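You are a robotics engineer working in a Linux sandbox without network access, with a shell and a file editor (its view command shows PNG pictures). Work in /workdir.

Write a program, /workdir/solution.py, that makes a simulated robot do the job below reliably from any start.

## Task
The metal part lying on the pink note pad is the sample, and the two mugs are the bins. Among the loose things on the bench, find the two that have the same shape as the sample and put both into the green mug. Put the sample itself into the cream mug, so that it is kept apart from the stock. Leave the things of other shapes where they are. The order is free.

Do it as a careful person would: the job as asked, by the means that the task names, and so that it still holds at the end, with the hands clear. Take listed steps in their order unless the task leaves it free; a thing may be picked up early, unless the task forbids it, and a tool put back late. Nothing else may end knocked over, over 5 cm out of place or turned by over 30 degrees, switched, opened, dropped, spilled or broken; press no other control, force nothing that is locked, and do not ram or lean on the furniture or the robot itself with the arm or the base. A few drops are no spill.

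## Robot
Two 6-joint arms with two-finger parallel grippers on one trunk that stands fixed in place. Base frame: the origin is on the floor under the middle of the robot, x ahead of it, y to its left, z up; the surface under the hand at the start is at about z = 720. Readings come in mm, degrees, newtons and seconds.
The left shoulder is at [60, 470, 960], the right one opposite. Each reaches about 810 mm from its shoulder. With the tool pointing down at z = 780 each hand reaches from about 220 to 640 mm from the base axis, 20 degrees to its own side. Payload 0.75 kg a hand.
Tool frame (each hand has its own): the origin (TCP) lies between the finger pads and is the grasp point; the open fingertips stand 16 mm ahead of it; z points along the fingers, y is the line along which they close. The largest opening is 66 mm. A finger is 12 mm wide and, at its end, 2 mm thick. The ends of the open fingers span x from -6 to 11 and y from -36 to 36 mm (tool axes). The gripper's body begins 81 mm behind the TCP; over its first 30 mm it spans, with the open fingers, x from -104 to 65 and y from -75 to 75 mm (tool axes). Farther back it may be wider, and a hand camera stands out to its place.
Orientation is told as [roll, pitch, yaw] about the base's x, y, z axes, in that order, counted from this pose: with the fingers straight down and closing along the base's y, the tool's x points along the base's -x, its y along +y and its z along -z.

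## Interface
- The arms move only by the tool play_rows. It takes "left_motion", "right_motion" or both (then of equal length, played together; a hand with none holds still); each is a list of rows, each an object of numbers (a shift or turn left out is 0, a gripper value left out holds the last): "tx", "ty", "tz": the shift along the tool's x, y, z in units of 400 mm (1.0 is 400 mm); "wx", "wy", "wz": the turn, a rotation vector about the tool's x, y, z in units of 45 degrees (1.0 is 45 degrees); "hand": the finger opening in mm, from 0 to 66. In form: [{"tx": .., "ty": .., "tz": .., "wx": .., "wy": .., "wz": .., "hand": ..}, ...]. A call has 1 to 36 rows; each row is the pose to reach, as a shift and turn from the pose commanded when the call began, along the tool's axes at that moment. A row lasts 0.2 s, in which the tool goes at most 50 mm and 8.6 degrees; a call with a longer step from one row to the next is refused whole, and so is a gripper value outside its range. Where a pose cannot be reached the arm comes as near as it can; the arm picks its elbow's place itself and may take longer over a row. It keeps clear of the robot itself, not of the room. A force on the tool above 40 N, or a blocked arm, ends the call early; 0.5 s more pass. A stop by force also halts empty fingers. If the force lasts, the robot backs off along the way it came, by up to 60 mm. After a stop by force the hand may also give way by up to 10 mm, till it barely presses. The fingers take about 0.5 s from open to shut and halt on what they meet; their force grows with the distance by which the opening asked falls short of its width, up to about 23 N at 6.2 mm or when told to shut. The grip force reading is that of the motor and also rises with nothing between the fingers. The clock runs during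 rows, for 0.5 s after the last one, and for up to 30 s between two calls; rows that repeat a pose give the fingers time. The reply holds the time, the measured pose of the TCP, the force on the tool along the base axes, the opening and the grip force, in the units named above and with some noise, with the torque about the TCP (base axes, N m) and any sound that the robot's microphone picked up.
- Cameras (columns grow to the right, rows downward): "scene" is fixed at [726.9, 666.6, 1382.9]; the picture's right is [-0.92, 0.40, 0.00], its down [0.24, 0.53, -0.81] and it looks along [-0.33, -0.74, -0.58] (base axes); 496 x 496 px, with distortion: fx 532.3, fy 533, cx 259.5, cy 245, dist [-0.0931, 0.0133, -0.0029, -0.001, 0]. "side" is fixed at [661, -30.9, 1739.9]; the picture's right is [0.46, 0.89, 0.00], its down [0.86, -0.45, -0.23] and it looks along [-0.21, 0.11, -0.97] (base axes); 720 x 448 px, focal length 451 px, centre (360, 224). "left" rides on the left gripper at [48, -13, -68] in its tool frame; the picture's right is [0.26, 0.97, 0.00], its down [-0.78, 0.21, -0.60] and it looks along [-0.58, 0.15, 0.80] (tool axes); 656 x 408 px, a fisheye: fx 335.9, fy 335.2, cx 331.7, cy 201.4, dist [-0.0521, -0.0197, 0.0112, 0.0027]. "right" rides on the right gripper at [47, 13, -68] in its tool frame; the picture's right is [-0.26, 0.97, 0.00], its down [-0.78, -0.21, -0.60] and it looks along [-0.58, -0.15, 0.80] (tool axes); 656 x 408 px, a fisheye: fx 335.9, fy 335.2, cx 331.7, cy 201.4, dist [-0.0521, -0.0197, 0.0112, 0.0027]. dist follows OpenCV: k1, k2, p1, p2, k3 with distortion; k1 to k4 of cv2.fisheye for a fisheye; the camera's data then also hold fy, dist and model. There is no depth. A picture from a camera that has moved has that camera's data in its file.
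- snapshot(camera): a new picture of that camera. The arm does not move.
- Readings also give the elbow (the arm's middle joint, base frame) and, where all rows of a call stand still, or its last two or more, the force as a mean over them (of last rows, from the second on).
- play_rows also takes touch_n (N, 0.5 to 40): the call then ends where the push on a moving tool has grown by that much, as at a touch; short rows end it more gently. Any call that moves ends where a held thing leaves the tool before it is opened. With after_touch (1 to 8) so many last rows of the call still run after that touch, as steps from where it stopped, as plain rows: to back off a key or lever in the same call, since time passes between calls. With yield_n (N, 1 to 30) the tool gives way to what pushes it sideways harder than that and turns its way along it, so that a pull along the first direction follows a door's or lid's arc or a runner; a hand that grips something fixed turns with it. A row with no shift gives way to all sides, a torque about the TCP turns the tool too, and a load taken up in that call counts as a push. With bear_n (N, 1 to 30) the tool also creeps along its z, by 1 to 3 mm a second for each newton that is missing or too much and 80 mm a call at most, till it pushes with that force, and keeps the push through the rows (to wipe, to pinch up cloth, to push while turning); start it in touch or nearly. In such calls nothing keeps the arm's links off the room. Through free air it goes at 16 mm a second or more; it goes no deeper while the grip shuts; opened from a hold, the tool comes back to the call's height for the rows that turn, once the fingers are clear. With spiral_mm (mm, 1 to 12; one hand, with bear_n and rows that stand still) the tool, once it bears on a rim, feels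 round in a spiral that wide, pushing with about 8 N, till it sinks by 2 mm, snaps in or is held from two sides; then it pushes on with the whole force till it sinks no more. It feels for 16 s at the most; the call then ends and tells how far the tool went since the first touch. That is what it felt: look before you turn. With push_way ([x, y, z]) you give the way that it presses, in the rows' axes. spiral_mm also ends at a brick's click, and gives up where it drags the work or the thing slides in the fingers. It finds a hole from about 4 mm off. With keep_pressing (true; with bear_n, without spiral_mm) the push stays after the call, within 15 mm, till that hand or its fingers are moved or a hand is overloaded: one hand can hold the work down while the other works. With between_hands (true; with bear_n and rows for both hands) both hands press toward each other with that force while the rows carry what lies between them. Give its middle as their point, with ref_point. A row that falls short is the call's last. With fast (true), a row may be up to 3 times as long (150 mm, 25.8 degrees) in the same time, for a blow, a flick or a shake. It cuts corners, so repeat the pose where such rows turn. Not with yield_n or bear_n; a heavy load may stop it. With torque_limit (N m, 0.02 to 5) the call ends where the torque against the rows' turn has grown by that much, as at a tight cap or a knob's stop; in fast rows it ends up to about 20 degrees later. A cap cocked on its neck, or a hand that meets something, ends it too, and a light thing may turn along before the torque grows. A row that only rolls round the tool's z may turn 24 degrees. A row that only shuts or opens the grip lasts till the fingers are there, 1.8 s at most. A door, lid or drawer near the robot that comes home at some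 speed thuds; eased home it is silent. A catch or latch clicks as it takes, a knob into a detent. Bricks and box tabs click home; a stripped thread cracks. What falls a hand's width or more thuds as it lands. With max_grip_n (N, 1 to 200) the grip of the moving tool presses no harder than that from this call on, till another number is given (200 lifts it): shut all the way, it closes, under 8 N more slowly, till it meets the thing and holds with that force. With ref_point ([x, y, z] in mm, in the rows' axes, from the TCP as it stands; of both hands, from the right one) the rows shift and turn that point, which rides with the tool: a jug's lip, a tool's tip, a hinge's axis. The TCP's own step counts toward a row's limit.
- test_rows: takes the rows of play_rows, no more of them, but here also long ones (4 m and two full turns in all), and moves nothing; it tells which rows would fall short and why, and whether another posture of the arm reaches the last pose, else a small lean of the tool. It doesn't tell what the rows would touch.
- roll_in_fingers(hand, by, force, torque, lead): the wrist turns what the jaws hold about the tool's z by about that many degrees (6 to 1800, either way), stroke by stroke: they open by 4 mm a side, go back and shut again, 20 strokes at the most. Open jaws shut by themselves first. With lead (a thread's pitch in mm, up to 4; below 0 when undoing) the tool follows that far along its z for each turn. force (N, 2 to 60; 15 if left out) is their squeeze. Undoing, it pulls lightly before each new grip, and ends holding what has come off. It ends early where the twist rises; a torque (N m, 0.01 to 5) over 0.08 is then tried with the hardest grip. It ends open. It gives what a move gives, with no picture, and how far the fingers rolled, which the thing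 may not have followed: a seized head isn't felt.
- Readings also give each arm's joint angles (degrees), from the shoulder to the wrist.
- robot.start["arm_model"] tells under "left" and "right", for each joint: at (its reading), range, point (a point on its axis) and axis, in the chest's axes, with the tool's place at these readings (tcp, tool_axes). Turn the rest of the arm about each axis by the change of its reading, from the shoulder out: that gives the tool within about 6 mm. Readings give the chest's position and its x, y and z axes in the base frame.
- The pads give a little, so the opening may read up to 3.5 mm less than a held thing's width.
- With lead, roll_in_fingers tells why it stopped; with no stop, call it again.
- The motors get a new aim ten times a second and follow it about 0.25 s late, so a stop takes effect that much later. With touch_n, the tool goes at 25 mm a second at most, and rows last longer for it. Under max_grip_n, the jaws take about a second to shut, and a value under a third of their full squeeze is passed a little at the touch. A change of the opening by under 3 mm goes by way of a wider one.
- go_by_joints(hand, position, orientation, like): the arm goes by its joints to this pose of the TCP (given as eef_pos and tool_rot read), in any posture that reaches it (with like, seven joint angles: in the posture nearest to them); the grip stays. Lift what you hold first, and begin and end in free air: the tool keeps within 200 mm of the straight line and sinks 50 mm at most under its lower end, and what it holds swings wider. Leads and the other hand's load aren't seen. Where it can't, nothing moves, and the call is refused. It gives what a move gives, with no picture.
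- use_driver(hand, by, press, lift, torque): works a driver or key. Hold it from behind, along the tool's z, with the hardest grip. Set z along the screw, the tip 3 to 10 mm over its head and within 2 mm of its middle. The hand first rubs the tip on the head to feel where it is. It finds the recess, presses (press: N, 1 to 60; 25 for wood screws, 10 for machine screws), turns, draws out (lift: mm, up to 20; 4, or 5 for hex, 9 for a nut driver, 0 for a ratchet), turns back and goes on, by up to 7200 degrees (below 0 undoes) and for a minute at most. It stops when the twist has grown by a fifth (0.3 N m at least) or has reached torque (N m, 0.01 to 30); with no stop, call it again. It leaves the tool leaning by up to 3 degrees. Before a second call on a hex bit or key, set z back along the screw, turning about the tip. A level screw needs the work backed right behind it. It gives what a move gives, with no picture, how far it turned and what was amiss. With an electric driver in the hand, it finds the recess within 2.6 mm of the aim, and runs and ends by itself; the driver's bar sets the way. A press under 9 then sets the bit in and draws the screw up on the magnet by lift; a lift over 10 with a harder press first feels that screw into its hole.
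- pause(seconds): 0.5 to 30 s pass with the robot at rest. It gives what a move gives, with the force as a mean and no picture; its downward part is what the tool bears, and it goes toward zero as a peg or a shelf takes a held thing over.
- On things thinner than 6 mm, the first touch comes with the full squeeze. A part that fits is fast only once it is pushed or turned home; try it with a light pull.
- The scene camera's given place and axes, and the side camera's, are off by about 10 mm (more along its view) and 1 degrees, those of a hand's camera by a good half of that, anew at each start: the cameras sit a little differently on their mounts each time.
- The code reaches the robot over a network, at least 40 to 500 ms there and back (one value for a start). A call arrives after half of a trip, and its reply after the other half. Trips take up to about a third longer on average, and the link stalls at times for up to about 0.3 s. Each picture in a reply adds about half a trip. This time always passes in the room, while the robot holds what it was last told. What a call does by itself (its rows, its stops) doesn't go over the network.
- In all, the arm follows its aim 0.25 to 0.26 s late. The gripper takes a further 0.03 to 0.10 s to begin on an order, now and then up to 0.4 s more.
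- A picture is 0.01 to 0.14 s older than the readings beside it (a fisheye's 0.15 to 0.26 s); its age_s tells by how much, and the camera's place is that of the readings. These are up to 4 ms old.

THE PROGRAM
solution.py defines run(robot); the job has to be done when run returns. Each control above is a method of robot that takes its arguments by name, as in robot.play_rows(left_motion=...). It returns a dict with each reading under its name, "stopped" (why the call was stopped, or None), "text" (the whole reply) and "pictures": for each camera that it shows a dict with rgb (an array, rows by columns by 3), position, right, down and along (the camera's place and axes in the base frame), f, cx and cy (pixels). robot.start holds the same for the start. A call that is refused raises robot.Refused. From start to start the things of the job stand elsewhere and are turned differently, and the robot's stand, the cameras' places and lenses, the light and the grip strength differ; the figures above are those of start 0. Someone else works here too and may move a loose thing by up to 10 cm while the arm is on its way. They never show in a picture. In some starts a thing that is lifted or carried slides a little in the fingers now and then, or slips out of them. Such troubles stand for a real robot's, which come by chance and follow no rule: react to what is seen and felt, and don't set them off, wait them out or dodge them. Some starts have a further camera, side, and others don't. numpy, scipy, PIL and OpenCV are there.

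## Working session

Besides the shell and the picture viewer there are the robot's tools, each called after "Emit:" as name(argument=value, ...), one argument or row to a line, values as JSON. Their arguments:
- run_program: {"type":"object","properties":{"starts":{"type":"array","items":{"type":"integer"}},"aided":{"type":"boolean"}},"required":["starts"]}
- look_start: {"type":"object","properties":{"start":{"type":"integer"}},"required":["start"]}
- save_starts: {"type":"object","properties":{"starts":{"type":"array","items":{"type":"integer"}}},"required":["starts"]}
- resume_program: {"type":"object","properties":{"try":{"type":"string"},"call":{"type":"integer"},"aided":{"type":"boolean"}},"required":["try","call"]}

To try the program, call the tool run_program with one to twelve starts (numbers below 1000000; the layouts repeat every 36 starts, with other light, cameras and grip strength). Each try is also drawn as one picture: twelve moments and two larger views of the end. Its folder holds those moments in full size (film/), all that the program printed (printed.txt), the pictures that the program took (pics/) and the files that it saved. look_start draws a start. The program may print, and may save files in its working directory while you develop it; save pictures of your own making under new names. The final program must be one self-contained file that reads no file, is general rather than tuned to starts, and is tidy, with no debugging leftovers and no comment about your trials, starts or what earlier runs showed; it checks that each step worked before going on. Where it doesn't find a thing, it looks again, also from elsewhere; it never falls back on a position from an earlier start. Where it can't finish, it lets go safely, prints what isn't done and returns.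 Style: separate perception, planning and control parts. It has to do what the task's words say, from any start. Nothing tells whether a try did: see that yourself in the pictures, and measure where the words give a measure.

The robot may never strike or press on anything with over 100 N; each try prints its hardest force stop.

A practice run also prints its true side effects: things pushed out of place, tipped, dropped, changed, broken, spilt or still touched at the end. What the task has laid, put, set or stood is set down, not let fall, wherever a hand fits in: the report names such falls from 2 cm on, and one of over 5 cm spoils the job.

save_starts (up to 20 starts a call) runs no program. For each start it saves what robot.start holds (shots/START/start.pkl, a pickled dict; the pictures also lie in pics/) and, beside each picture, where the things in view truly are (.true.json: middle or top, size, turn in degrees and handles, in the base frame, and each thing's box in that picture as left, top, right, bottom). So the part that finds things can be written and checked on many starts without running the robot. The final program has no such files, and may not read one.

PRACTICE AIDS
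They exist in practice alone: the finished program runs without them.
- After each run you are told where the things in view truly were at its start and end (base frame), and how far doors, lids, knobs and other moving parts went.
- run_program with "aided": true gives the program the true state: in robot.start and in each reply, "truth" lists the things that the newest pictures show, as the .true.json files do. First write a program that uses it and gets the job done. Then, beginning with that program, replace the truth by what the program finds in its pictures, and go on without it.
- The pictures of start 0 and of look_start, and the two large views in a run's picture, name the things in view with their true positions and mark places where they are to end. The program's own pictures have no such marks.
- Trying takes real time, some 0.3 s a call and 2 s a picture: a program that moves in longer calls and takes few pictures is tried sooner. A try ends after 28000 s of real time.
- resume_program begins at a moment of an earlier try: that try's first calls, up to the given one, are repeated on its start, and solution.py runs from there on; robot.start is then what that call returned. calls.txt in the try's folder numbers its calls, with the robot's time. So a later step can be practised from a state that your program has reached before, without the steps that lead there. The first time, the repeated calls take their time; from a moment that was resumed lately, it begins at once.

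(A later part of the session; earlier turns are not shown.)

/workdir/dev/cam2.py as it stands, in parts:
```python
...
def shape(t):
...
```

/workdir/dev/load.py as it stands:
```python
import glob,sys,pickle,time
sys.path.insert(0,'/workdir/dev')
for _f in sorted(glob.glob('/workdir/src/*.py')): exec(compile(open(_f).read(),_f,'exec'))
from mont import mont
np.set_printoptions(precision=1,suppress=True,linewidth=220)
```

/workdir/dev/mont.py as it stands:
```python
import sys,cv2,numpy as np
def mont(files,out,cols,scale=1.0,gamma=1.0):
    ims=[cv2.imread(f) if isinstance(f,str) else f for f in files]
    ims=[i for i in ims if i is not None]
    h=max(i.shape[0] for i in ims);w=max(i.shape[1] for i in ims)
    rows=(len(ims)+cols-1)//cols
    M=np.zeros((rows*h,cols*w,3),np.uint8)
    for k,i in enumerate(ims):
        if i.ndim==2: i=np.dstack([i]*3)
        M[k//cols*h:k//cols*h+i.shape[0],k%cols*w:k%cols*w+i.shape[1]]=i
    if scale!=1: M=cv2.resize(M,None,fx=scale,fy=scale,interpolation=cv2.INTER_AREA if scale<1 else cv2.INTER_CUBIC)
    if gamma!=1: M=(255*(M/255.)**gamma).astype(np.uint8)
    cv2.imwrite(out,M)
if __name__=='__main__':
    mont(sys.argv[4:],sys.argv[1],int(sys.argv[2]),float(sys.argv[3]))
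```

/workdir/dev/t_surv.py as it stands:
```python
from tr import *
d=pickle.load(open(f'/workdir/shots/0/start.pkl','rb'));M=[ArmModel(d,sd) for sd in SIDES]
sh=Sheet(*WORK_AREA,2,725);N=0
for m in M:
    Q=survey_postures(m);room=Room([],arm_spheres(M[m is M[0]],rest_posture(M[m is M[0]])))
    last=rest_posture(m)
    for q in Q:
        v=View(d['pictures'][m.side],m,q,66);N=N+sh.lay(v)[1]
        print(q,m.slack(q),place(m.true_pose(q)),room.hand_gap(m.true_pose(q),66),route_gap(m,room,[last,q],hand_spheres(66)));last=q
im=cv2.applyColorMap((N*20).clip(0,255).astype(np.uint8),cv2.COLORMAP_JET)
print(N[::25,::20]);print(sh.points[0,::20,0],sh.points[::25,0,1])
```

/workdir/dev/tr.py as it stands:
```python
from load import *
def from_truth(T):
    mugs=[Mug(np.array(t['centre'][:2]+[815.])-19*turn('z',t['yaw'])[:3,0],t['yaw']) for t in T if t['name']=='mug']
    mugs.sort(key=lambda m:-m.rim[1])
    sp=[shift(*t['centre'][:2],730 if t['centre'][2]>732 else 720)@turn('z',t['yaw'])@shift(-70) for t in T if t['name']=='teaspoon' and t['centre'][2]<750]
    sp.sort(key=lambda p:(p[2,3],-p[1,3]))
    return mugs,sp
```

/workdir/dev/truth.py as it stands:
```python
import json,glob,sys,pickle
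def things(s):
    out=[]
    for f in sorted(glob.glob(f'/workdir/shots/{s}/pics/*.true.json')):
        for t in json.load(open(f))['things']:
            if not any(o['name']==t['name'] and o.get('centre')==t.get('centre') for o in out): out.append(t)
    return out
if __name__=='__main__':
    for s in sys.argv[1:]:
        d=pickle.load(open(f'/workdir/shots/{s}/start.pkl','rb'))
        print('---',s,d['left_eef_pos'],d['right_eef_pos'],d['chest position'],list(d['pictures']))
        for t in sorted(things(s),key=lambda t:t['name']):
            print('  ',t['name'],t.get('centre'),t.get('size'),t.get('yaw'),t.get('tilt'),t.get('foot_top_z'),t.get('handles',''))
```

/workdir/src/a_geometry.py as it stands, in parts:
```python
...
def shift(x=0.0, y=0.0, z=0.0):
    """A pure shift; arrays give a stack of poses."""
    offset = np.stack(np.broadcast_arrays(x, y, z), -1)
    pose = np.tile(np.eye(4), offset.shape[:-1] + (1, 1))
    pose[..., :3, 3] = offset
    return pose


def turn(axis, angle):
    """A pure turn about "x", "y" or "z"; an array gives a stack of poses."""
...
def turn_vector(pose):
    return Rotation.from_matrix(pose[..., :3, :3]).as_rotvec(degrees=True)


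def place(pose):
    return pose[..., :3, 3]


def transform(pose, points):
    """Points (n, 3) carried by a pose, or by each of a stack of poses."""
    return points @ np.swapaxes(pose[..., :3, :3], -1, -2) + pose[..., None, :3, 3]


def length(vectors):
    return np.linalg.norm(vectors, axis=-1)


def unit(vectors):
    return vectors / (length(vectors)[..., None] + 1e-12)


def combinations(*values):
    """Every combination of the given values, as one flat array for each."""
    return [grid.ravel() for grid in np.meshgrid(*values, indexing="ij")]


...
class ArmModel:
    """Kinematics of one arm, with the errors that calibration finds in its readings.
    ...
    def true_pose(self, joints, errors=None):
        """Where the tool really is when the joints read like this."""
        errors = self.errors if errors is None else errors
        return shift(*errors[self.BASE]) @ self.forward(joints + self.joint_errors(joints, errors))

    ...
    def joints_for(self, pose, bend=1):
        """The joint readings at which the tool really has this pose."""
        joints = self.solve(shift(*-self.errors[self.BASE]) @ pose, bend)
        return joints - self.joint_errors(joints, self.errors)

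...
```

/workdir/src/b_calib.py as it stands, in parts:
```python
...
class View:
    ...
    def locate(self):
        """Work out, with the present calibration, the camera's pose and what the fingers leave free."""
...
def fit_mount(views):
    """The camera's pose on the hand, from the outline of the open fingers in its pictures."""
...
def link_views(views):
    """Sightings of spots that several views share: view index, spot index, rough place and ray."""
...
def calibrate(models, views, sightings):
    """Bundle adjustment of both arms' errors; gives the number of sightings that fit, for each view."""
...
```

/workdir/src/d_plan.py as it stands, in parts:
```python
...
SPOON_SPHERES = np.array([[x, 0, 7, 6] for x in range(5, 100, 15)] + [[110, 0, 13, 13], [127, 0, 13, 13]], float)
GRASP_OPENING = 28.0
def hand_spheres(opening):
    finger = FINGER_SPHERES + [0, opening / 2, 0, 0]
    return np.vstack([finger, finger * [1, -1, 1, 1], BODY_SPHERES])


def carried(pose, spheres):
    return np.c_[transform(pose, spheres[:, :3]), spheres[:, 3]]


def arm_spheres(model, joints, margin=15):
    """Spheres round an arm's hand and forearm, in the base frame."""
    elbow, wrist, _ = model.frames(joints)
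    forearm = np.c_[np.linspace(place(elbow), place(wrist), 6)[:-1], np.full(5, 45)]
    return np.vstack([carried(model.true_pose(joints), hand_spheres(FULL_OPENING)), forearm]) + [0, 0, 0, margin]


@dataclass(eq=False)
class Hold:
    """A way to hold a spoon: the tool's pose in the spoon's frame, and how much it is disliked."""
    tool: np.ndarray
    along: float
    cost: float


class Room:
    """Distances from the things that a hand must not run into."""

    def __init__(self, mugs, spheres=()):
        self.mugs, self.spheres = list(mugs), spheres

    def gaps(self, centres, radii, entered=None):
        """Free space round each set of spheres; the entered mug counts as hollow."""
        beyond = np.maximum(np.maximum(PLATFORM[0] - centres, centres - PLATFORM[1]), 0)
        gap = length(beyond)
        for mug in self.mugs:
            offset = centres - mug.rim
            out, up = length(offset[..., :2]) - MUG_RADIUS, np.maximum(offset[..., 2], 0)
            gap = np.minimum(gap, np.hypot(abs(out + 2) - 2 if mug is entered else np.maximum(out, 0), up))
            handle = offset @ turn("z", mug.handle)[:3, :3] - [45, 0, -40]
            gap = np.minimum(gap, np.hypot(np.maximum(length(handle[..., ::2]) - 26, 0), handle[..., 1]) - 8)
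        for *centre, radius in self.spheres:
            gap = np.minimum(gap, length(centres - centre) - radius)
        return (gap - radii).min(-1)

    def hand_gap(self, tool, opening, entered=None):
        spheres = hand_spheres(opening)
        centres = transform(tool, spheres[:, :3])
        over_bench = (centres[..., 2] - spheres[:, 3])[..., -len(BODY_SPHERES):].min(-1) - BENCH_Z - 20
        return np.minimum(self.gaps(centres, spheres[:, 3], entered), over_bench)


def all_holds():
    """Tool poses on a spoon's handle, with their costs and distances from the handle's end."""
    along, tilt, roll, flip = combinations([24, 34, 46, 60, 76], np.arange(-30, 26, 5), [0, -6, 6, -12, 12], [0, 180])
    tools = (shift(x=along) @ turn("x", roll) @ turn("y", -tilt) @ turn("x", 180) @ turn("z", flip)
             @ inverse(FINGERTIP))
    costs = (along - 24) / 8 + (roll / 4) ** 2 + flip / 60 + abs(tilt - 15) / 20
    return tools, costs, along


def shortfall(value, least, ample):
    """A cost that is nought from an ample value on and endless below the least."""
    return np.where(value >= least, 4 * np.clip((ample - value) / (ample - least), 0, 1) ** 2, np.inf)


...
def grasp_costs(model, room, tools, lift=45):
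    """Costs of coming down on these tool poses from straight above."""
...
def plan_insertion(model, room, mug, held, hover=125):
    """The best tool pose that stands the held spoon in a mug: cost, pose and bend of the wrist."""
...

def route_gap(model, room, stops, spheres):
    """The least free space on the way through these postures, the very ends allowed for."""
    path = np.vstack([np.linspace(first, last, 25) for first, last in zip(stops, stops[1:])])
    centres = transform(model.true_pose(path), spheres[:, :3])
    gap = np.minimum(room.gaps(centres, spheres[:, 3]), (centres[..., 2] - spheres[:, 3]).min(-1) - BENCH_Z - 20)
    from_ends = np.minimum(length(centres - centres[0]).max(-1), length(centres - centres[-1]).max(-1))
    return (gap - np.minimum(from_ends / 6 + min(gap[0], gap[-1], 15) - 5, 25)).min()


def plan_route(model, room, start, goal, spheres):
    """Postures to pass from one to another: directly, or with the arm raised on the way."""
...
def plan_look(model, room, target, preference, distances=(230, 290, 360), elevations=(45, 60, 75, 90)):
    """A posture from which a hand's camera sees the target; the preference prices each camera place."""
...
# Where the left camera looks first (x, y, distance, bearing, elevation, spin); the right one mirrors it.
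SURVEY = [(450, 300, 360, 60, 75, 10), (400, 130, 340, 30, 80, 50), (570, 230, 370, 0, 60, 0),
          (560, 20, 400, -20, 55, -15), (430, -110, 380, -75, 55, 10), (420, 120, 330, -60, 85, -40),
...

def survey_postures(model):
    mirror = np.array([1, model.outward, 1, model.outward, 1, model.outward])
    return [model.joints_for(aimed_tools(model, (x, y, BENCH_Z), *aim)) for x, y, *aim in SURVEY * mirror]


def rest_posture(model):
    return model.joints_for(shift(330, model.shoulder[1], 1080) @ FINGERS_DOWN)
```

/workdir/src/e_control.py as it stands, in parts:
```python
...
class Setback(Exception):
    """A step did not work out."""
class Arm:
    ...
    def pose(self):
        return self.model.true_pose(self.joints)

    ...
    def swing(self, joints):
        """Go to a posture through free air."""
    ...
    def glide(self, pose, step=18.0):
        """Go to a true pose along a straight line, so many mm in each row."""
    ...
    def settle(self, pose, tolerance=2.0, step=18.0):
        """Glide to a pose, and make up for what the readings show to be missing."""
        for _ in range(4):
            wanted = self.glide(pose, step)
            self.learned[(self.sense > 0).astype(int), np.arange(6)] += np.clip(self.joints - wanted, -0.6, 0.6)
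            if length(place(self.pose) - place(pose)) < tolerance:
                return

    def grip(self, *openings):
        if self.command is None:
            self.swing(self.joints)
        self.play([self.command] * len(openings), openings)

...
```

```bash
cd /workdir/src && python3 - <<'EOF'
s=open('d_plan.py').read()
a=s.index('SURVEY = ');b=s.index('def survey_postures')
s=s[:a]+'''SURVEY = [(450, 380, 370, 80, 90, 30), (560, 130, 380, -35, 70, -90), (480, 220, 330, 110, 85, 65),
          (640, 80, 350, -45, 60, -25), (520, 20, 380, -70, 60, -90), (300, 60, 360, -10, 75, -20),
          (270, 290, 360, -160, 90, -45), (420, 60, 350, 170, 88, -25), (270, 100, 340, -170, 68, -20)]


'''+s[b:]
open('d_plan.py','w').write(s)
EOF
cd ../dev; python3 t_surv.py | head -9
cat > /workdir/solution.py <<'EOF'
import sys; sys.path.insert(0,'/workdir/dev')
from tr import *
class Spy:
    def __init__(s,r): s.r=r;s.start=r.start;s.Refused=r.Refused;s.truth=r.start.get('truth');s.log=open('spy.txt','w');s.n=0
    def __getattr__(s,n):
        def f(**k):
            o=getattr(s.r,n)(**k);s.n+=1
            if 'truth' in o: s.truth=o['truth']
            if n=='snapshot': s.pic=o['pictures'][k['camera']]
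            print(s.n,n,k.get('hand',k.get('camera',list(k)[0])),o.get('time_s'),o['stopped'],[(t['name'][0],t['centre'],t['yaw'],t['tilt']) for t in o.get('truth',[]) if t['name'] in('mug','teaspoon')],file=s.log,flush=True)
            if o['stopped']: print(o['text'],file=s.log,flush=True)
            return o
        return f
def run(robot):
    robot=Spy(robot);A={s:Arm(robot,s) for s in SIDES};LOG=[]
    def say(*a): print(*a,file=robot.log,flush=True)
    def look(a,tag,**k):
        v=a.look();LOG.append(dict(tag=tag,side=a.side,pic=robot.pic,joints=a.joints,width=a.width,truth=robot.truth,poses={s:A[s].pose for s in SIDES},**k));say('LOOK',len(LOG)-1,tag);return v
    def other(a): return A['left' if a.side=='right' else 'right']
    mugs=[]
    def room(a): o=other(a);return Room(mugs,arm_spheres(o.model,o.joints))
    def travel(a,q,held=None):
        sp=hand_spheres(a.opening)
        if held is not None: sp=np.vstack([sp,carried(inverse(held),SPOON_SPHERES)])
        r=plan_route(a.model,room(a),a.joints,q,sp)
        if r is None: raise Setback('no route')
        for s in r:a.swing(s)
        say('travel',len(r),place(a.pose)-place(a.model.true_pose(q)))
    V=[];A['right'].swing(rest_posture(A['right'].model))
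    for a in A.values():
        v=[]
        for q in survey_postures(a.model): a.swing(q);v.append(look(a,'survey'))
        a.swing(rest_posture(a.model));a.model.mount,e=fit_mount(v);V+=v
    for v in V:v.locate()
    n,X=calibrate([a.model for a in A.values()],V,link_views(V));print(n,np.percentile(X[:,2],[5,10,25]))
    def alltruth(L):
        T=[]
        for l in L:
            for t in l['truth']:
                if t['name'] in('mug','teaspoon') and not any(o['name']==t['name'] and length(np.array(o['centre'])-t['centre'])<5 for o in T):T.append(t)
        return T
    mugs,sp=from_truth(alltruth(LOG));H,C,AL=all_holds()
    try:
      for p in sp:
        mug=mugs[int(p[2,3]>725)];best=(np.inf,None)
        for a in A.values():
            m=a.model;g=C+grasp_costs(m,room(a),p@H)
            for i in np.argsort(g)[:80]:
                if g[i]>=best[0]:break
                c,T,b=plan_insertion(m,room(a),mug,H[i])
                if g[i]+c<best[0]:best=(g[i]+c,a,i,T,b)
        if best[1] is None: print('none');continue
        _,a,i,T,b=best;o=other(a);G=p@H[i];mid=place(p@shift(70));qh=a.model.joints_for(shift(z=45)@G)
        travel(a,plan_look(a.model,room(a),mid,lambda c,q:abs(q-qh).max(-1)/60+4*(1-unit(c-mid)[:,2])));look(a,'near')
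        travel(a,qh);look(a,'hover')
        now=[x for x in from_truth(robot.truth)[1] if length(place(x)-place(p))<4]
        if not now: print('moved!');travel(a,rest_posture(a.model));continue
        a.opening=GRASP_OPENING;a.settle(shift(z=12)@G);say('pre',place(a.pose)-place(G))
        a.glide(shift(z=-6)@G,6);say('down',place(a.pose)-place(G))
        a.grip(20,14,8,0,0);say('grip',a.width,place(a.pose)-place(G));look(a,'closed')
        a.glide(shift(z=45)@G);say('lift',a.width,place(a.pose)-place(G));look(a,'lifted')
        tgt=mug.rim+[0,0,50];qi=a.model.joints_for(shift(z=125)@T,b)
        r=Room(mugs,np.vstack([arm_spheres(a.model,q) for q in(qi,a.joints,a.model.joints_for(T,b))]))
        qo=plan_look(o.model,r,tgt,lambda c,q:8*(1-abs(unit(c-tgt)@T[:3,1])),(230,290,360,440),(15,25,35,50))
        travel(a,qi,H[i]);a.settle(shift(z=125)@T,4);look(a,'over');say('width',a.width)
        travel(o,qo);look(o,'watch',held=H[i])
        a.settle(shift(z=10)@T,3);look(o,'in',held=H[i]);say('in',place(a.pose)-place(T))
        a.grip(12,20,28,28,28);look(o,'released')
        a.glide(shift(z=70)@T);a.grip(66);travel(o,rest_posture(o.model))
        travel(a,plan_look(a.model,room(a),mug.rim,lambda c,q:8*(1-unit(c-mug.rim)[:,2])));look(a,'check')
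        travel(a,rest_posture(a.model))
    finally:
        pickle.dump(dict(start=robot.start,log=LOG,cal={s:(A[s].model.mount,A[s].model.errors) for s in SIDES}),open('data.pkl','wb'))
EOF
```

```text
[ -1.7  16.5  80.1 -16.4  96.5 -51.7] 29.471488342195627 [ 454.1  402.1 1010.2] 294.53618357915303 246.04661640542497
[-21.9  16.9  83.9 -27.2  67.  -65.1] 53.058934692574056 [478.6 210.9 998.3] 289.45786844864347 213.13219522915335
[-23.6  38.7  50.8 -16.2 101.2 -71.1] 24.77794186479079 [493.5 221.1 970.8] 270.04734211403957 203.741751025109
[-25.8  46.   38.4 -11.8  88.2  -3.9] 17.18698001758665 [565.4 180.5 960.5] 270.6483576789858 181.26300259418878
[-21.5  29.3  71.5 -36.7  78.9 -28.6] 40.664086230465415 [483.8 176.7 974.4] 260.48601471952657 177.78186416509175
[-60.3  12.   87.5  -8.4  78.3 -67.9] 47.7292623880911 [245.4  87.  994.4] 153.95201999356624 143.95201999356624
[-55.8  -5.  110.   18.   86.3  56.2] 39.67598837992625 [ 271.8  267.6 1000.2] 166.42072669490338 127.19121136566099
[-57.   38.7  47.1  18.5  88.9 108.7] 25.91449499942216 [413.3  42.6 990.5] 230.71809304530547 156.42072669490338
[-52.1  30.   64.9   1.4  92.4  99.2] 33.643119855985944 [355.6  97.7 966.7] 204.06170107914892 194.06170107914892
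```

Emit:
run_program(
  starts=[0],
  aided=true,
)

```text
start 0: the program ran to its end; ended at 211 s after 138 calls; force stops 0; side effects: none; picture: runs/005_start0/film.png
truly, at the start (base frame, mm): teaspoon middle [462.0, 207.0, 727.0], turned 1.0 degrees; mug middle [612.0, 229.0, 767.0], turned -75.0 degrees; teaspoon middle [316.0, -15.0, 727.0], turned -151.0 degrees; teaspoon middle [495.0, -170.0, 736.0], turned -90.0 degrees; mug middle [652.0, -118.0, 767.0], turned 48.0 degrees; usb stick middle [345.0, -120.0, 724.0], turned -90.0 degrees; pencil middle [360.0, 150.0, 724.0], turned -5.0 degrees; sticky notes middle [495.0, -170.0, 725.0], turned -90.0 degrees; room key middle [415.0, 70.0, 721.0], turned -90.0 degrees; marker pen middle [400.0, 340.0, 729.0], turned -10.0 degrees
truly, at the end (base frame, mm): teaspoon middle [605.0, 225.0, 791.0], turned 105.0 degrees; mug middle [612.0, 229.0, 767.0], turned -75.0 degrees; teaspoon middle [383.0, -42.0, 727.0], turned -143.0 degrees; teaspoon middle [652.0, -112.0, 791.0], turned -143.0 degrees; mug middle [652.0, -118.0, 767.0], turned 48.0 degrees; marker pen middle [400.0, 340.0, 729.0], turned -10.0 degrees
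truly, parts that move: left bench drawer slides from 0 (shut) to 360 (open) mm: 0 at the start, 0 to 0 on the way, 0 at the end; right bench drawer slides from 0 (shut) to 360 (open) mm: 0 at the start, 0 to 0 on the way, 0 at the end
[ 53  63  42  94 136  73  64  82  77   0  57  37  65  67  53  46  66  77] [719.5 721.2 725.4]
moved!
```

View /workdir/runs/005_start0/film.png

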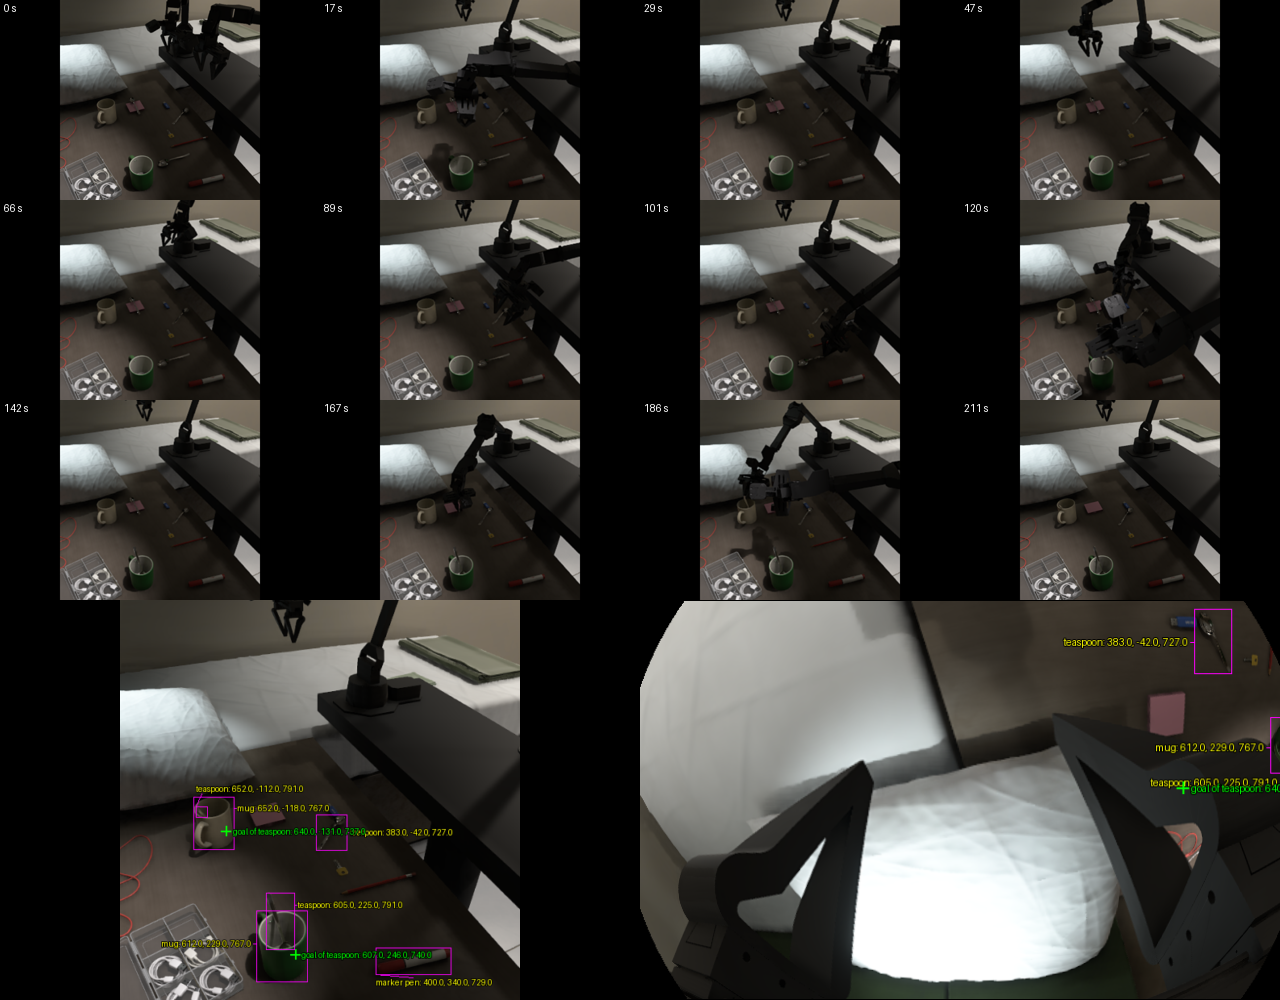

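```bash
cd /workdir/runs/005_start0; grep -v '^[0-9]' spy.txt | tail -n +19 | tr '\n' ';'; echo; grep -n '383.0' spy.txt | head -1 | cut -c1-100; grep '316.0' spy.txt | tail -1 | cut -c1-200; sed -n 72,84p spy.txt | cut -c1-220
cat > /workdir/dev/show.py <<'EOF'
from load import *
d=pickle.load(open(f'/workdir/runs/{sys.argv[1]}/data.pkl','rb'));L=d['log'];ims=[]
for i in eval(sys.argv[2]):
    im=L[i]['pic']['rgb'][...,::-1];im=(255*(im/255)**.6).astype(np.uint8).copy();cv2.putText(im,f"{i} {L[i]['tag']}",(5,20),0,.7,(0,255,255),2);ims.append(im)
mont(ims,'/workdir/dev/m1.png',int(sys.argv[3]),float(sys.argv[4]))
EOF
cd /workdir/dev; python3 show.py 005_start0 'range(18,27)' 3 .9
```

```text
travel 1 [ 0.1  0.8 -0.2];LOOK 18 near;travel 1 [ 0.9 -0.8  1.6];LOOK 19 hover;pre [-1.6 -0.2 11.7];down [ 0.3 -1.1  0.2];grip 8.4 [ 3.  -1.8  0.3];LOOK 20 closed;lift 8.4 [ 0.   1.5 43.7];LOOK 21 lifted;travel 3 [ 0.3 -0.3  2.3];LOOK 22 over;width 8.4;travel 1 [-0.9 -0.1 -1.3];LOOK 23 watch;LOOK 24 in;in [-0.4  0.5 11. ];LOOK 25 released;travel 1 [1.  0.6 0.6];travel 1 [-0.5  0.5 -1.4];LOOK 26 check;travel 1 [ 0.6 -0.6  1. ];travel 1 [-0.6  1.3 -0.6];LOOK 27 near;travel 1 [-1.1  0.   0.6];LOOK 28 hover;travel 1 [ 0.4 -1.1  0.4];travel 1 [-1.5 -0.3 -0.3];LOOK 29 near;travel 1 [ 0.5 -0.5  0.4];LOOK 30 hover;pre [-0.4 -1.1 11.1];down [ 0.8  0.5 -0.8];grip 8.4 [ 1.3  2.5 -0.9];LOOK 31 closed;lift 8.4 [-1.1 -0.7 43.2];LOOK 32 lifted;travel 2 [-0.2 -0.   2.5];LOOK 33 over;width 8.4;travel 1 [-0.6  0.6 -1.4];LOOK 34 watch;LOOK 35 in;in [ 0.6  1.8 14.4];LOOK 36 released;travel 1 [ 0.4 -0.9  0.7];travel 1 [-0.5  0.1 -1.7];LOOK 37 check;travel 1 [0.6 0.5 0.3];
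141:98 pause seconds 149.5 None [('t', [605.0, 225.0, 791.0], 105.0, 69), ('m', [612.0, 229.0, 767.0
96 snapshot left None None [('t', [605.0, 225.0, 791.0], 105.0, 69), ('m', [612.0, 229.0, 767.0], -75.0, 0), ('t', [316.0, -15.0, 727.0], -151.0, 0), ('t', [495.0, -170.0, 736.0], -90.0, 1), ('m', [65
55 pause seconds 74.9 None [('t', [462.0, 207.0, 727.0], 1.0, 0), ('m', [612.0, 229.0, 767.0], -75.0, 0), ('t', [316.0, -15.0, 727.0], -151.0, 0), ('t', [495.0, -170.0, 736.0], -90.0, 1), ('m', [652.0, -118.0, 767.0], 48
56 snapshot right None None [('t', [462.0, 207.0, 727.0], 1.0, 0), ('m', [612.0, 229.0, 767.0], -75.0, 0), ('t', [316.0, -15.0, 727.0], -151.0, 0), ('t', [495.0, -170.0, 736.0], -90.0, 1), ('m', [652.0, -118.0, 767.0], 4
LOOK 17 survey
57 go_by_joints right 77.8 None [('t', [462.0, 207.0, 727.0], 1.0, 0), ('m', [612.0, 229.0, 767.0], -75.0, 0), ('t', [316.0, -15.0, 727.0], -151.0, 0), ('t', [495.0, -170.0, 736.0], -90.0, 1), ('m', [652.0, -118.0, 767.0
58 go_by_joints left 88.9 None [('t', [462.0, 207.0, 727.0], 1.0, 0), ('m', [612.0, 229.0, 767.0], -75.0, 0), ('t', [316.0, -15.0, 727.0], -151.0, 0), ('t', [495.0, -170.0, 736.0], -90.0, 1), ('m', [652.0, -118.0, 767.0]
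travel 1 [ 0.1  0.8 -0.2]
59 pause seconds 90.3 None [('t', [462.0, 207.0, 727.0], 1.0, 0), ('m', [612.0, 229.0, 767.0], -75.0, 0), ('t', [316.0, -15.0, 727.0], -151.0, 0), ('t', [495.0, -170.0, 736.0], -90.0, 1), ('m', [652.0, -118.0, 767.0], 48
60 snapshot left None None [('t', [462.0, 207.0, 727.0], 1.0, 0), ('m', [612.0, 229.0, 767.0], -75.0, 0), ('t', [316.0, -15.0, 727.0], -151.0, 0), ('t', [495.0, -170.0, 736.0], -90.0, 1), ('m', [652.0, -118.0, 767.0], 48
LOOK 18 near
61 go_by_joints left 92.4 None [('t', [462.0, 207.0, 727.0], 1.0, 0), ('m', [612.0, 229.0, 767.0], -75.0, 0), ('t', [316.0, -15.0, 727.0], -151.0, 0), ('t', [495.0, -170.0, 736.0], -90.0, 1), ('m', [652.0, -118.0, 767.0]
travel 1 [ 0.9 -0.8  1.6]
62 pause seconds 93.8 None [('t', [462.0, 207.0, 727.0], 1.0, 0), ('m', [612.0, 229.0, 767.0], -75.0, 0), ('t', [316.0, -15.0, 727.0], -151.0, 0), ('t', [495.0, -170.0, 736.0], -90.0, 1), ('m', [652.0, -118.0, 767.0], 48
63 snapshot left None None [('t', [462.0, 207.0, 727.0], 1.0, 0), ('m', [612.0, 229.0, 767.0], -75.0, 0), ('t', [316.0, -15.0, 727.0], -151.0, 0), ('t', [495.0, -170.0, 736.0], -90.0, 1), ('m', [652.0, -118.0, 767.0], 48
```

View /workdir/dev/m1.png

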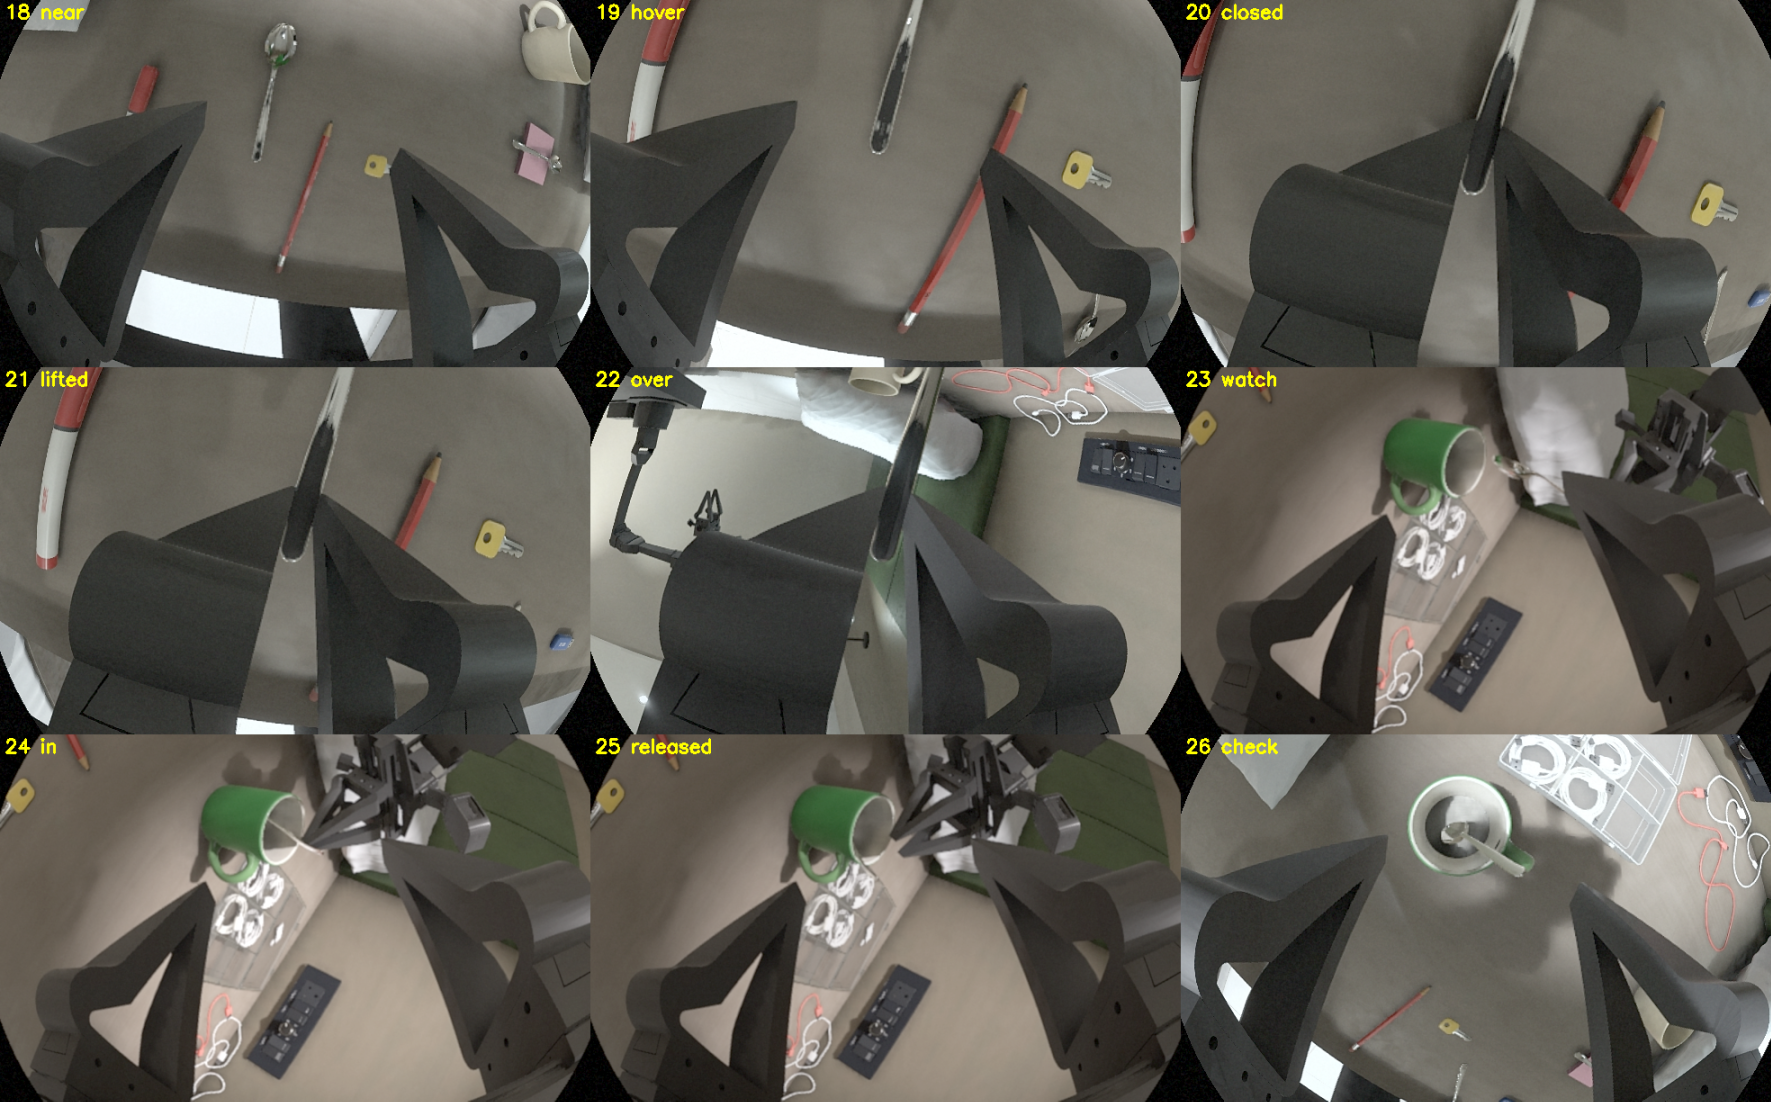

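```bash
cd /workdir/src && python3 - <<'EOF'
s=open('d_plan.py').read()
a=s.index('@dataclass(eq=False)\nclass Hold');b=s.index('class Room')
s=s[:a]+s[b:]
s=s.replace('''    """Tool poses on a spoon's handle, with their costs and distances from the handle's end."""''','''    """Ways to hold a spoon by its handle: tool poses in the spoon's frame, and their costs."""''')
s=s.replace('''    return tools, costs, along
''','''    return tools, costs


HOLDS, HOLD_COSTS = all_holds()
''')
s=s.replace('def route_gap','''@dataclass(eq=False)
class Transfer:
    """One pick and place: into the mug, or on to a spot of the bench from which that is easier."""
    cost: float = np.inf
    side: str = ""
    hold: np.ndarray = None
    spot: np.ndarray = None


def plan_direct(models, room, spoon, mug):
    best = Transfer()
    for model in models:
        costs = HOLD_COSTS + grasp_costs(model, room, spoon @ HOLDS)
        for index in np.argsort(costs)[:80]:
            if costs[index] >= best.cost:
                break
            cost = costs[index] + plan_insertion(model, room, mug, HOLDS[index])[0]
            if cost < best.cost:
                best = Transfer(cost, model.side, HOLDS[index])
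    return best


def plan_staging(models, room, spoon, mug, free_space):
    """The best way to lay a spoon on a bare spot from which one of the arms can take it to the mug."""
    x, y, heading = combinations(np.arange(280, 541, 20), np.arange(-300, 301, 20), np.arange(0, 360, 20))
    spots = shift(x, y, BENCH_Z) @ turn("z", heading) @ shift(x=-SPOON_LENGTH / 2)
    centres = transform(spots, SPOON_SPHERES[:, :3])
    costs = (shortfall(free_space(centres).min(-1), 22, 45) + shortfall(room.gaps(centres, 0), 30, 60)
             + length(centres.mean(1) - place(spoon)) / 150)
    spots, costs = spots[np.isfinite(costs)], costs[np.isfinite(costs)]
    onward = np.full(len(spots), np.inf)
    for model, index in itertools.product(models, np.flatnonzero(HOLD_COSTS <= 0.5)):
        insertion = plan_insertion(model, room, mug, HOLDS[index])[0]
        if np.isfinite(insertion):
            onward = np.minimum(onward, insertion + HOLD_COSTS[index] + grasp_costs(model, room, spots @ HOLDS[index]))
    costs += onward
    order = np.argsort(costs)[:min(1200, np.isfinite(costs).sum())]
    spots, costs, best = spots[order], costs[order], Transfer()
    for model in models if len(spots) else ():
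        picks = HOLD_COSTS + grasp_costs(model, room, spoon @ HOLDS)
        for index in np.argsort(picks)[:30]:
            if picks[index] + costs[0] >= best.cost:
                break
            totals = picks[index] + costs + grasp_costs(model, room, spots @ HOLDS[index])
            if totals.min() < best.cost:
                best = Transfer(totals.min(), model.side, HOLDS[index], spots[totals.argmin()])
    return best


def plan_transfer(models, room, spoon, mug, free_space, detour=5.0):
    direct = plan_direct(models, room, spoon, mug)
    if direct.cost < detour + 2:
        return direct
    staged = plan_staging(models, room, spoon, mug, free_space)
    return staged if staged.cost + detour < direct.cost else direct


def route_gap''')
open('d_plan.py','w').write(s)
EOF
cd ../dev; cat >> tr.py <<'EOF'
def free_truth(T,skip):
    T=[t for t in T if t.get('centre') and t['centre'][2]>700 and length(np.array(t['centre'][:2])-place(skip@shift(70))[:2])>5]
    def f(P):
        g=np.full(P.shape[:-1],100.)
        for t in T:
            s=np.array(t.get('size') or [60,60,10])[:2]/2;o=((P-t['centre'])@turn('z',t.get('yaw') or 0)[:3,:3])[...,:2]
            g=np.minimum(g,length(np.maximum(abs(o)-s,0)))
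        return g
    return f
HP=np.array(combinations([24, 34, 46, 60, 76], np.arange(-30, 26, 5), [0, -6, 6, -12, 12], [0, 180])).T
def desc(t):
    if t.hold is None: return 'NONE'
    return '%.1f %s %s'%(t.cost,t.side[0],HP[abs(HOLDS-t.hold).sum((1,2)).argmin()])+('' if t.spot is None else ' via %d %d %d'%(*place(t.spot@shift(70))[:2],turn_vector(t.spot)[2]))
EOF
cat > t_plan.py <<'EOF'
from tr import *
from truth import things
for s in range(36):
    d=pickle.load(open(f'/workdir/shots/{s}/start.pkl','rb'));M=[ArmModel(d,sd) for sd in SIDES];T=things(s)
    mugs,sp=from_truth(T);room=Room(mugs);t0=time.time()
    print('%2d'%s,*['%-46s'%desc(plan_transfer(M,room,p,mugs[int(p[2,3]>725)],free_truth(T,p))) for p in sp],'%.1f'%(time.time()-t0))
EOF
python3 t_plan.py
python3 - <<'EOF'
s=open('/workdir/solution.py').read()
a=s.index('    mugs,sp=from_truth(alltruth')
s=s[:a]+'''    TT=[]
    for l in LOG:
        for t in l['truth']:
            if t.get('centre') and not any(o['name']==t['name'] and length(np.array(o['centre'])-t['centre'])<5 for o in TT):TT.append(t)
    mugs,sp=from_truth(TT);M=[a.model for a in A.values()]
    def update(k):
        ms,ss=from_truth(robot.truth)
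        for m in ms:
            o=min(mugs,key=lambda o:length(o.rim-m.rim))
            if length(o.rim-m.rim)>3: print('mug moved',o.rim,m.rim,robot.n)
            o.rim,o.handle=m.rim,m.handle
        ss=[x for x in ss if all(length(place(x)-place(o))>8 for j,o in enumerate(sp) if j>k)]
        if ss:
            x=min(ss,key=lambda x:length(place(x)-place(sp[k])))
            if length(place(x)-place(sp[k]))>3: print('spoon moved',place(sp[k]),place(x),robot.n);sp[k]=x;return True
    def inhand(a,tag):
        T=[t for t in robot.truth if t['name']=='teaspoon' and length(t['centre']-place(a.pose))<90]
        print(tag,a.width,*[transform(inverse(a.pose),np.array([t['centre']]))[0] for t in T],end='; ')
    def deliver(k,mug):
        p=sp[k];t=plan_transfer(M,Room(mugs),p,mug,free_truth(TT,p));print('\\n',desc(t),end=' ')
        if t.hold is None: return True
        a=A[t.side];o=other(a);G=p@t.hold;mid=place(p@shift(70));qh=a.model.joints_for(shift(z=45)@G)
        if abs(o.joints-rest_posture(o.model)).max()>3: travel(o,rest_posture(o.model))
        travel(a,plan_look(a.model,room(a),mid,lambda c,q:abs(q-qh).max(-1)/60+4*(1-unit(c-mid)[:,2])));look(a,'near')
        if update(k): return
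        travel(a,qh);look(a,'hover')
        if update(k): return
        a.opening=GRASP_OPENING;a.settle(shift(z=12)@G);look(a,'low')
        if update(k): a.glide(shift(z=45)@G);a.grip(66);return
        a.glide(shift(z=-6)@G,6);print('down',place(a.pose)-place(G),end=' ')
        a.grip(20,14,8,0,0);say('grip',a.width,place(a.pose)-place(G))
        a.glide(shift(z=45)@G);look(a,'lifted',held=t.hold);inhand(a,'lift')
        if a.width<2: raise Setback('empty')
        if t.spot is not None:
            S=t.spot@t.hold;travel(a,a.model.joints_for(shift(z=45)@S),t.hold);look(a,'carried',held=t.hold);inhand(a,'car')
            a.glide(shift(z=10)@S);a.glide(shift(z=-2)@S,6);a.grip(12,20,28,28);a.glide(shift(z=45)@S);a.grip(66);sp[k]=t.spot;return
        c,T,b=plan_insertion(a.model,Room(mugs),mug,t.hold)
        tgt=mug.rim+[0,0,50];qi=a.model.joints_for(shift(z=125)@T,b)
        r=Room(mugs,np.vstack([arm_spheres(a.model,q) for q in(qi,a.model.joints_for(T,b))]))
        qo=plan_look(o.model,r,tgt,lambda c,q:8*(1-abs(unit(c-tgt)@T[:3,1])),(230,290,360,440),(15,25,35,50))
        travel(a,qi,t.hold);look(a,'over',held=t.hold)
        if a.width<2: raise Setback('empty')
        travel(o,qo);look(o,'watch',held=t.hold);inhand(a,'over');was=mug.rim;update(k)
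        if length(was-mug.rim)>3:
            travel(o,rest_posture(o.model));c,T,b=plan_insertion(a.model,Room(mugs),mug,t.hold);travel(a,a.model.joints_for(shift(z=125)@T,b),t.hold)
        a.settle(shift(z=6)@T,3);look(o,'in',held=t.hold);inhand(a,'in');look(a,'inown',held=t.hold)
        a.grip(12,20,28,28,28)
        a.glide(shift(z=90)@T);a.grip(66);look(o,'released');travel(o,rest_posture(o.model))
        travel(a,plan_look(a.model,room(a),mug.rim,lambda c,q:8*(1-unit(c-mug.rim)[:,2])));look(a,'check')
        return True
    try:
      for k in range(3):
        for attempt in range(6):
            try:
                if deliver(k,mugs[k==2]):break
            except (Setback,robot.Refused) as e:
                print('SETBACK',robot.n,e)
                for a in A.values():
                    if a.opening<60:
                        look(a,'lost')
                        if a.pose[2,3]<800:a.glide(shift(z=40)@a.pose)
                        a.grip(66)
                for a in A.values(): travel(a,rest_posture(a.model));look(a,'rest')
    finally:
        pickle.dump(dict(start=robot.start,log=LOG,cal={s:(A[s].model.mount,A[s].model.errors) for s in SIDES}),open('data.pkl','wb'))
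'''
open('/workdir/solution.py','w').write(s)
EOF
grep -A0 '^9[6-9] ' /workdir/runs/005_start0/spy.txt | cut -c1-260
```

```text
 0 1.5 l [24 15  0  0]                            1.9 l [24 15  0  0]                            3.3 r [24  5  0  0]                            0.2
 1 2.0 l [24 10  0  0]                            5.1 r [ 24 -25   0   0] via 280 0 -160         4.1 r [24  5  0  0]                            0.9
 2 8.7 l [ 24 -10   0   0]                        13.9 l [ 76 -30   0   0] via 400 80 60         1.4 r [24 15  0  0]                            0.7
 3 6.1 l [ 24   5   0 180]                        7.2 r [ 24   5   0 180]                        3.2 r [24  5  0  0]                            1.1
 4 1.4 l [24 15  0  0]                            1.6 r [24 15  0  0] via 400 -80 -40            5.5 r [24  0  0  0]                            0.7
 5 1.9 l [24 10  0  0]                            3.6 r [24  5  0  0]                            1.4 r [24 15  0  0]                            0.5
 6 1.4 l [24 15  0  0]                            3.6 r [ 24 -10   0   0] via 420 -60 -40        5.6 r [24  0  0  0]                            0.7
 7 1.4 l [24 15  0  0]                            6.4 l [24  0  6  0]                            1.4 r [24 15  0  0]                            0.5
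 8 8.3 l [24 -5  0  0]                            5.7 l [24  5  6  0]                            1.4 r [24 15  0  0]                            0.9
 9 5.0 l [24  5  6  0]                            12.1 l [ 60 -30   0   0] via 300 -20 160       1.7 r [24 20  0  0]                            0.7
10 1.4 l [24 15  0  0]                            5.1 l [ 24  10   0 180]                        3.5 r [24  0  0  0]                            0.4
11 8.4 l [ 24   0   0 180]                        5.9 r [24 25  0  0]                            2.1 r [24 10  0  0]                            1.0
12 1.4 l [24 15  0  0]                            6.9 r [ 24   5   0 180]                        1.4 r [24 15  0  0]                            0.3
13 4.3 l [ 24 -25   0   0] via 280 240 -140       4.2 r [ 24 -25   0   0] via 280 40 -100        1.7 r [24 15  0  0]                            1.1
14 1.8 l [24 25  0  0]                            2.1 l [24 25  0  0]                            7.8 r [24 10  6  0]                            0.7
15 2.3 l [24 10  0  0]                            2.0 r [24 10  0  0]                            1.4 r [24 15  0  0]                            0.1
16 1.4 l [24 15  0  0]                            1.4 l [24 15  0  0]                            1.4 r [24 15  0  0]                            0.1
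17 8.2 l [ 24 -10   0   0]                        2.1 l [24 25  0  0]                            1.4 r [24 15  0  0]                            0.6
18 10.2 l [ 46 -30   0   0] via 420 80 40         10.8 r [ 60 -25   0   0] via 380 0 -100        2.5 r [24  5  0  0]                            1.1
19 12.4 l [ 60 -30   0   0] via 300 240 -140      1.8 r [24 15  0  0] via 300 -80 -80            1.4 r [24 15  0  0]                            1.2
20 3.5 l [24  0  0  0]                            9.1 l [24 -5  0  0]                            1.4 r [24 15  0  0]                            0.9
21 11.0 l [ 60 -30   0   0] via 300 240 -140      1.4 l [24 15  0  0]                            3.7 r [24  0  0  0]                            0.5
22 10.5 l [ 60 -30   0   0] via 300 200 -160      8.5 r [ 34 -30   0   0] via 300 -120 -80       1.4 r [24 15  0  0]                            1.4
23 5.2 l [24  0  0  0]                            4.4 l [ 24  15   0 180]                        1.9 r [24 10  0  0]                            0.3
24 4.4 l [ 24 -25   0   0] via 280 200 -160       9.7 r [ 24 -25  -6   0] via 300 -20 -80        1.4 r [24 15  0  0]                            1.1
25 6.7 l [ 24   5   0 180]                        2.1 l [24 15  0  0]                            1.4 r [24 15  0  0]                            0.4
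26 7.4 l [ 24   0   0 180]                        1.4 l [24 15  0  0]                            1.7 r [24 15  0  0]                            0.4
27 7.8 l [ 24   0   0 180]                        9.6 r [ 46 -30   0   0] via 300 20 -160        1.9 r [24 10  0  0]                            1.5
28 4.8 l [24  5 -6  0]                            2.0 l [24 25  0  0]                            3.4 r [24  0  0  0]                            0.2
29 1.4 l [24 15  0  0]                            2.1 l [24 25  0  0]                            1.7 r [24 15  0  0]                            0.2
30 3.3 l [24  0  0  0]                            1.6 l [24 15  0  0]                            1.8 r [24 25  0  0]                            0.2
31 1.4 l [24 15  0  0]                            3.0 l [24  5  0  0]                            3.2 r [24  5  0  0]                            0.2
32 5.7 l [ 34 -25   0   0] via 400 180 20         3.7 r [24 15  0  0]                            1.4 r [24 15  0  0]                            0.9
33 6.2 l [ 24   5   0 180]                        1.4 r [24 15  0  0]                            1.4 r [24 15  0  0]                            0.3
34 1.4 l [24 15  0  0]                            27.8 l [ 76 -25 -12 180] via 360 140 160       3.6 r [24  0  0  0]                            0.4
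35 3.0 l [24  5  0  0]                            1.8 r [24 20  0  0]                            1.4 r [24 15  0  0]                            0.5
96 snapshot left None None [('t', [605.0, 225.0, 791.0], 105.0, 69), ('m', [612.0, 229.0, 767.0], -75.0, 0), ('t', [316.0, -15.0, 727.0], -151.0, 0), ('t', [495.0, -170.0, 736.0], -90.0, 1), ('m', [652.0, -118.0, 767.0], 48.0, 0)]
--
97 go_by_joints left 148.1 None [('t', [605.0, 225.0, 791.0], 105.0, 69), ('m', [612.0, 229.0, 767.0], -75.0, 0), ('t', [332.0, -22.0, 727.0], -149.0, 18), ('t', [495.0, -170.0, 736.0], -90.0, 1), ('m', [652.0, -118.0, 767.0], 48.0, 0)]
--
98 pause seconds 149.5 None [('t', [605.0, 225.0, 791.0], 105.0, 69), ('m', [612.0, 229.0, 767.0], -75.0, 0), ('t', [383.0, -42.0, 727.0], -143.0, 0), ('t', [495.0, -170.0, 736.0], -90.0, 1), ('m', [652.0, -118.0, 767.0], 48.0, 0)]
99 snapshot left None None [('t', [605.0, 225.0, 791.0], 105.0, 69), ('m', [612.0, 229.0, 767.0], -75.0, 0), ('t', [383.0, -42.0, 727.0], -143.0, 0), ('t', [495.0, -170.0, 736.0], -90.0, 1), ('m', [652.0, -118.0, 767.0], 48.0, 0)]
```

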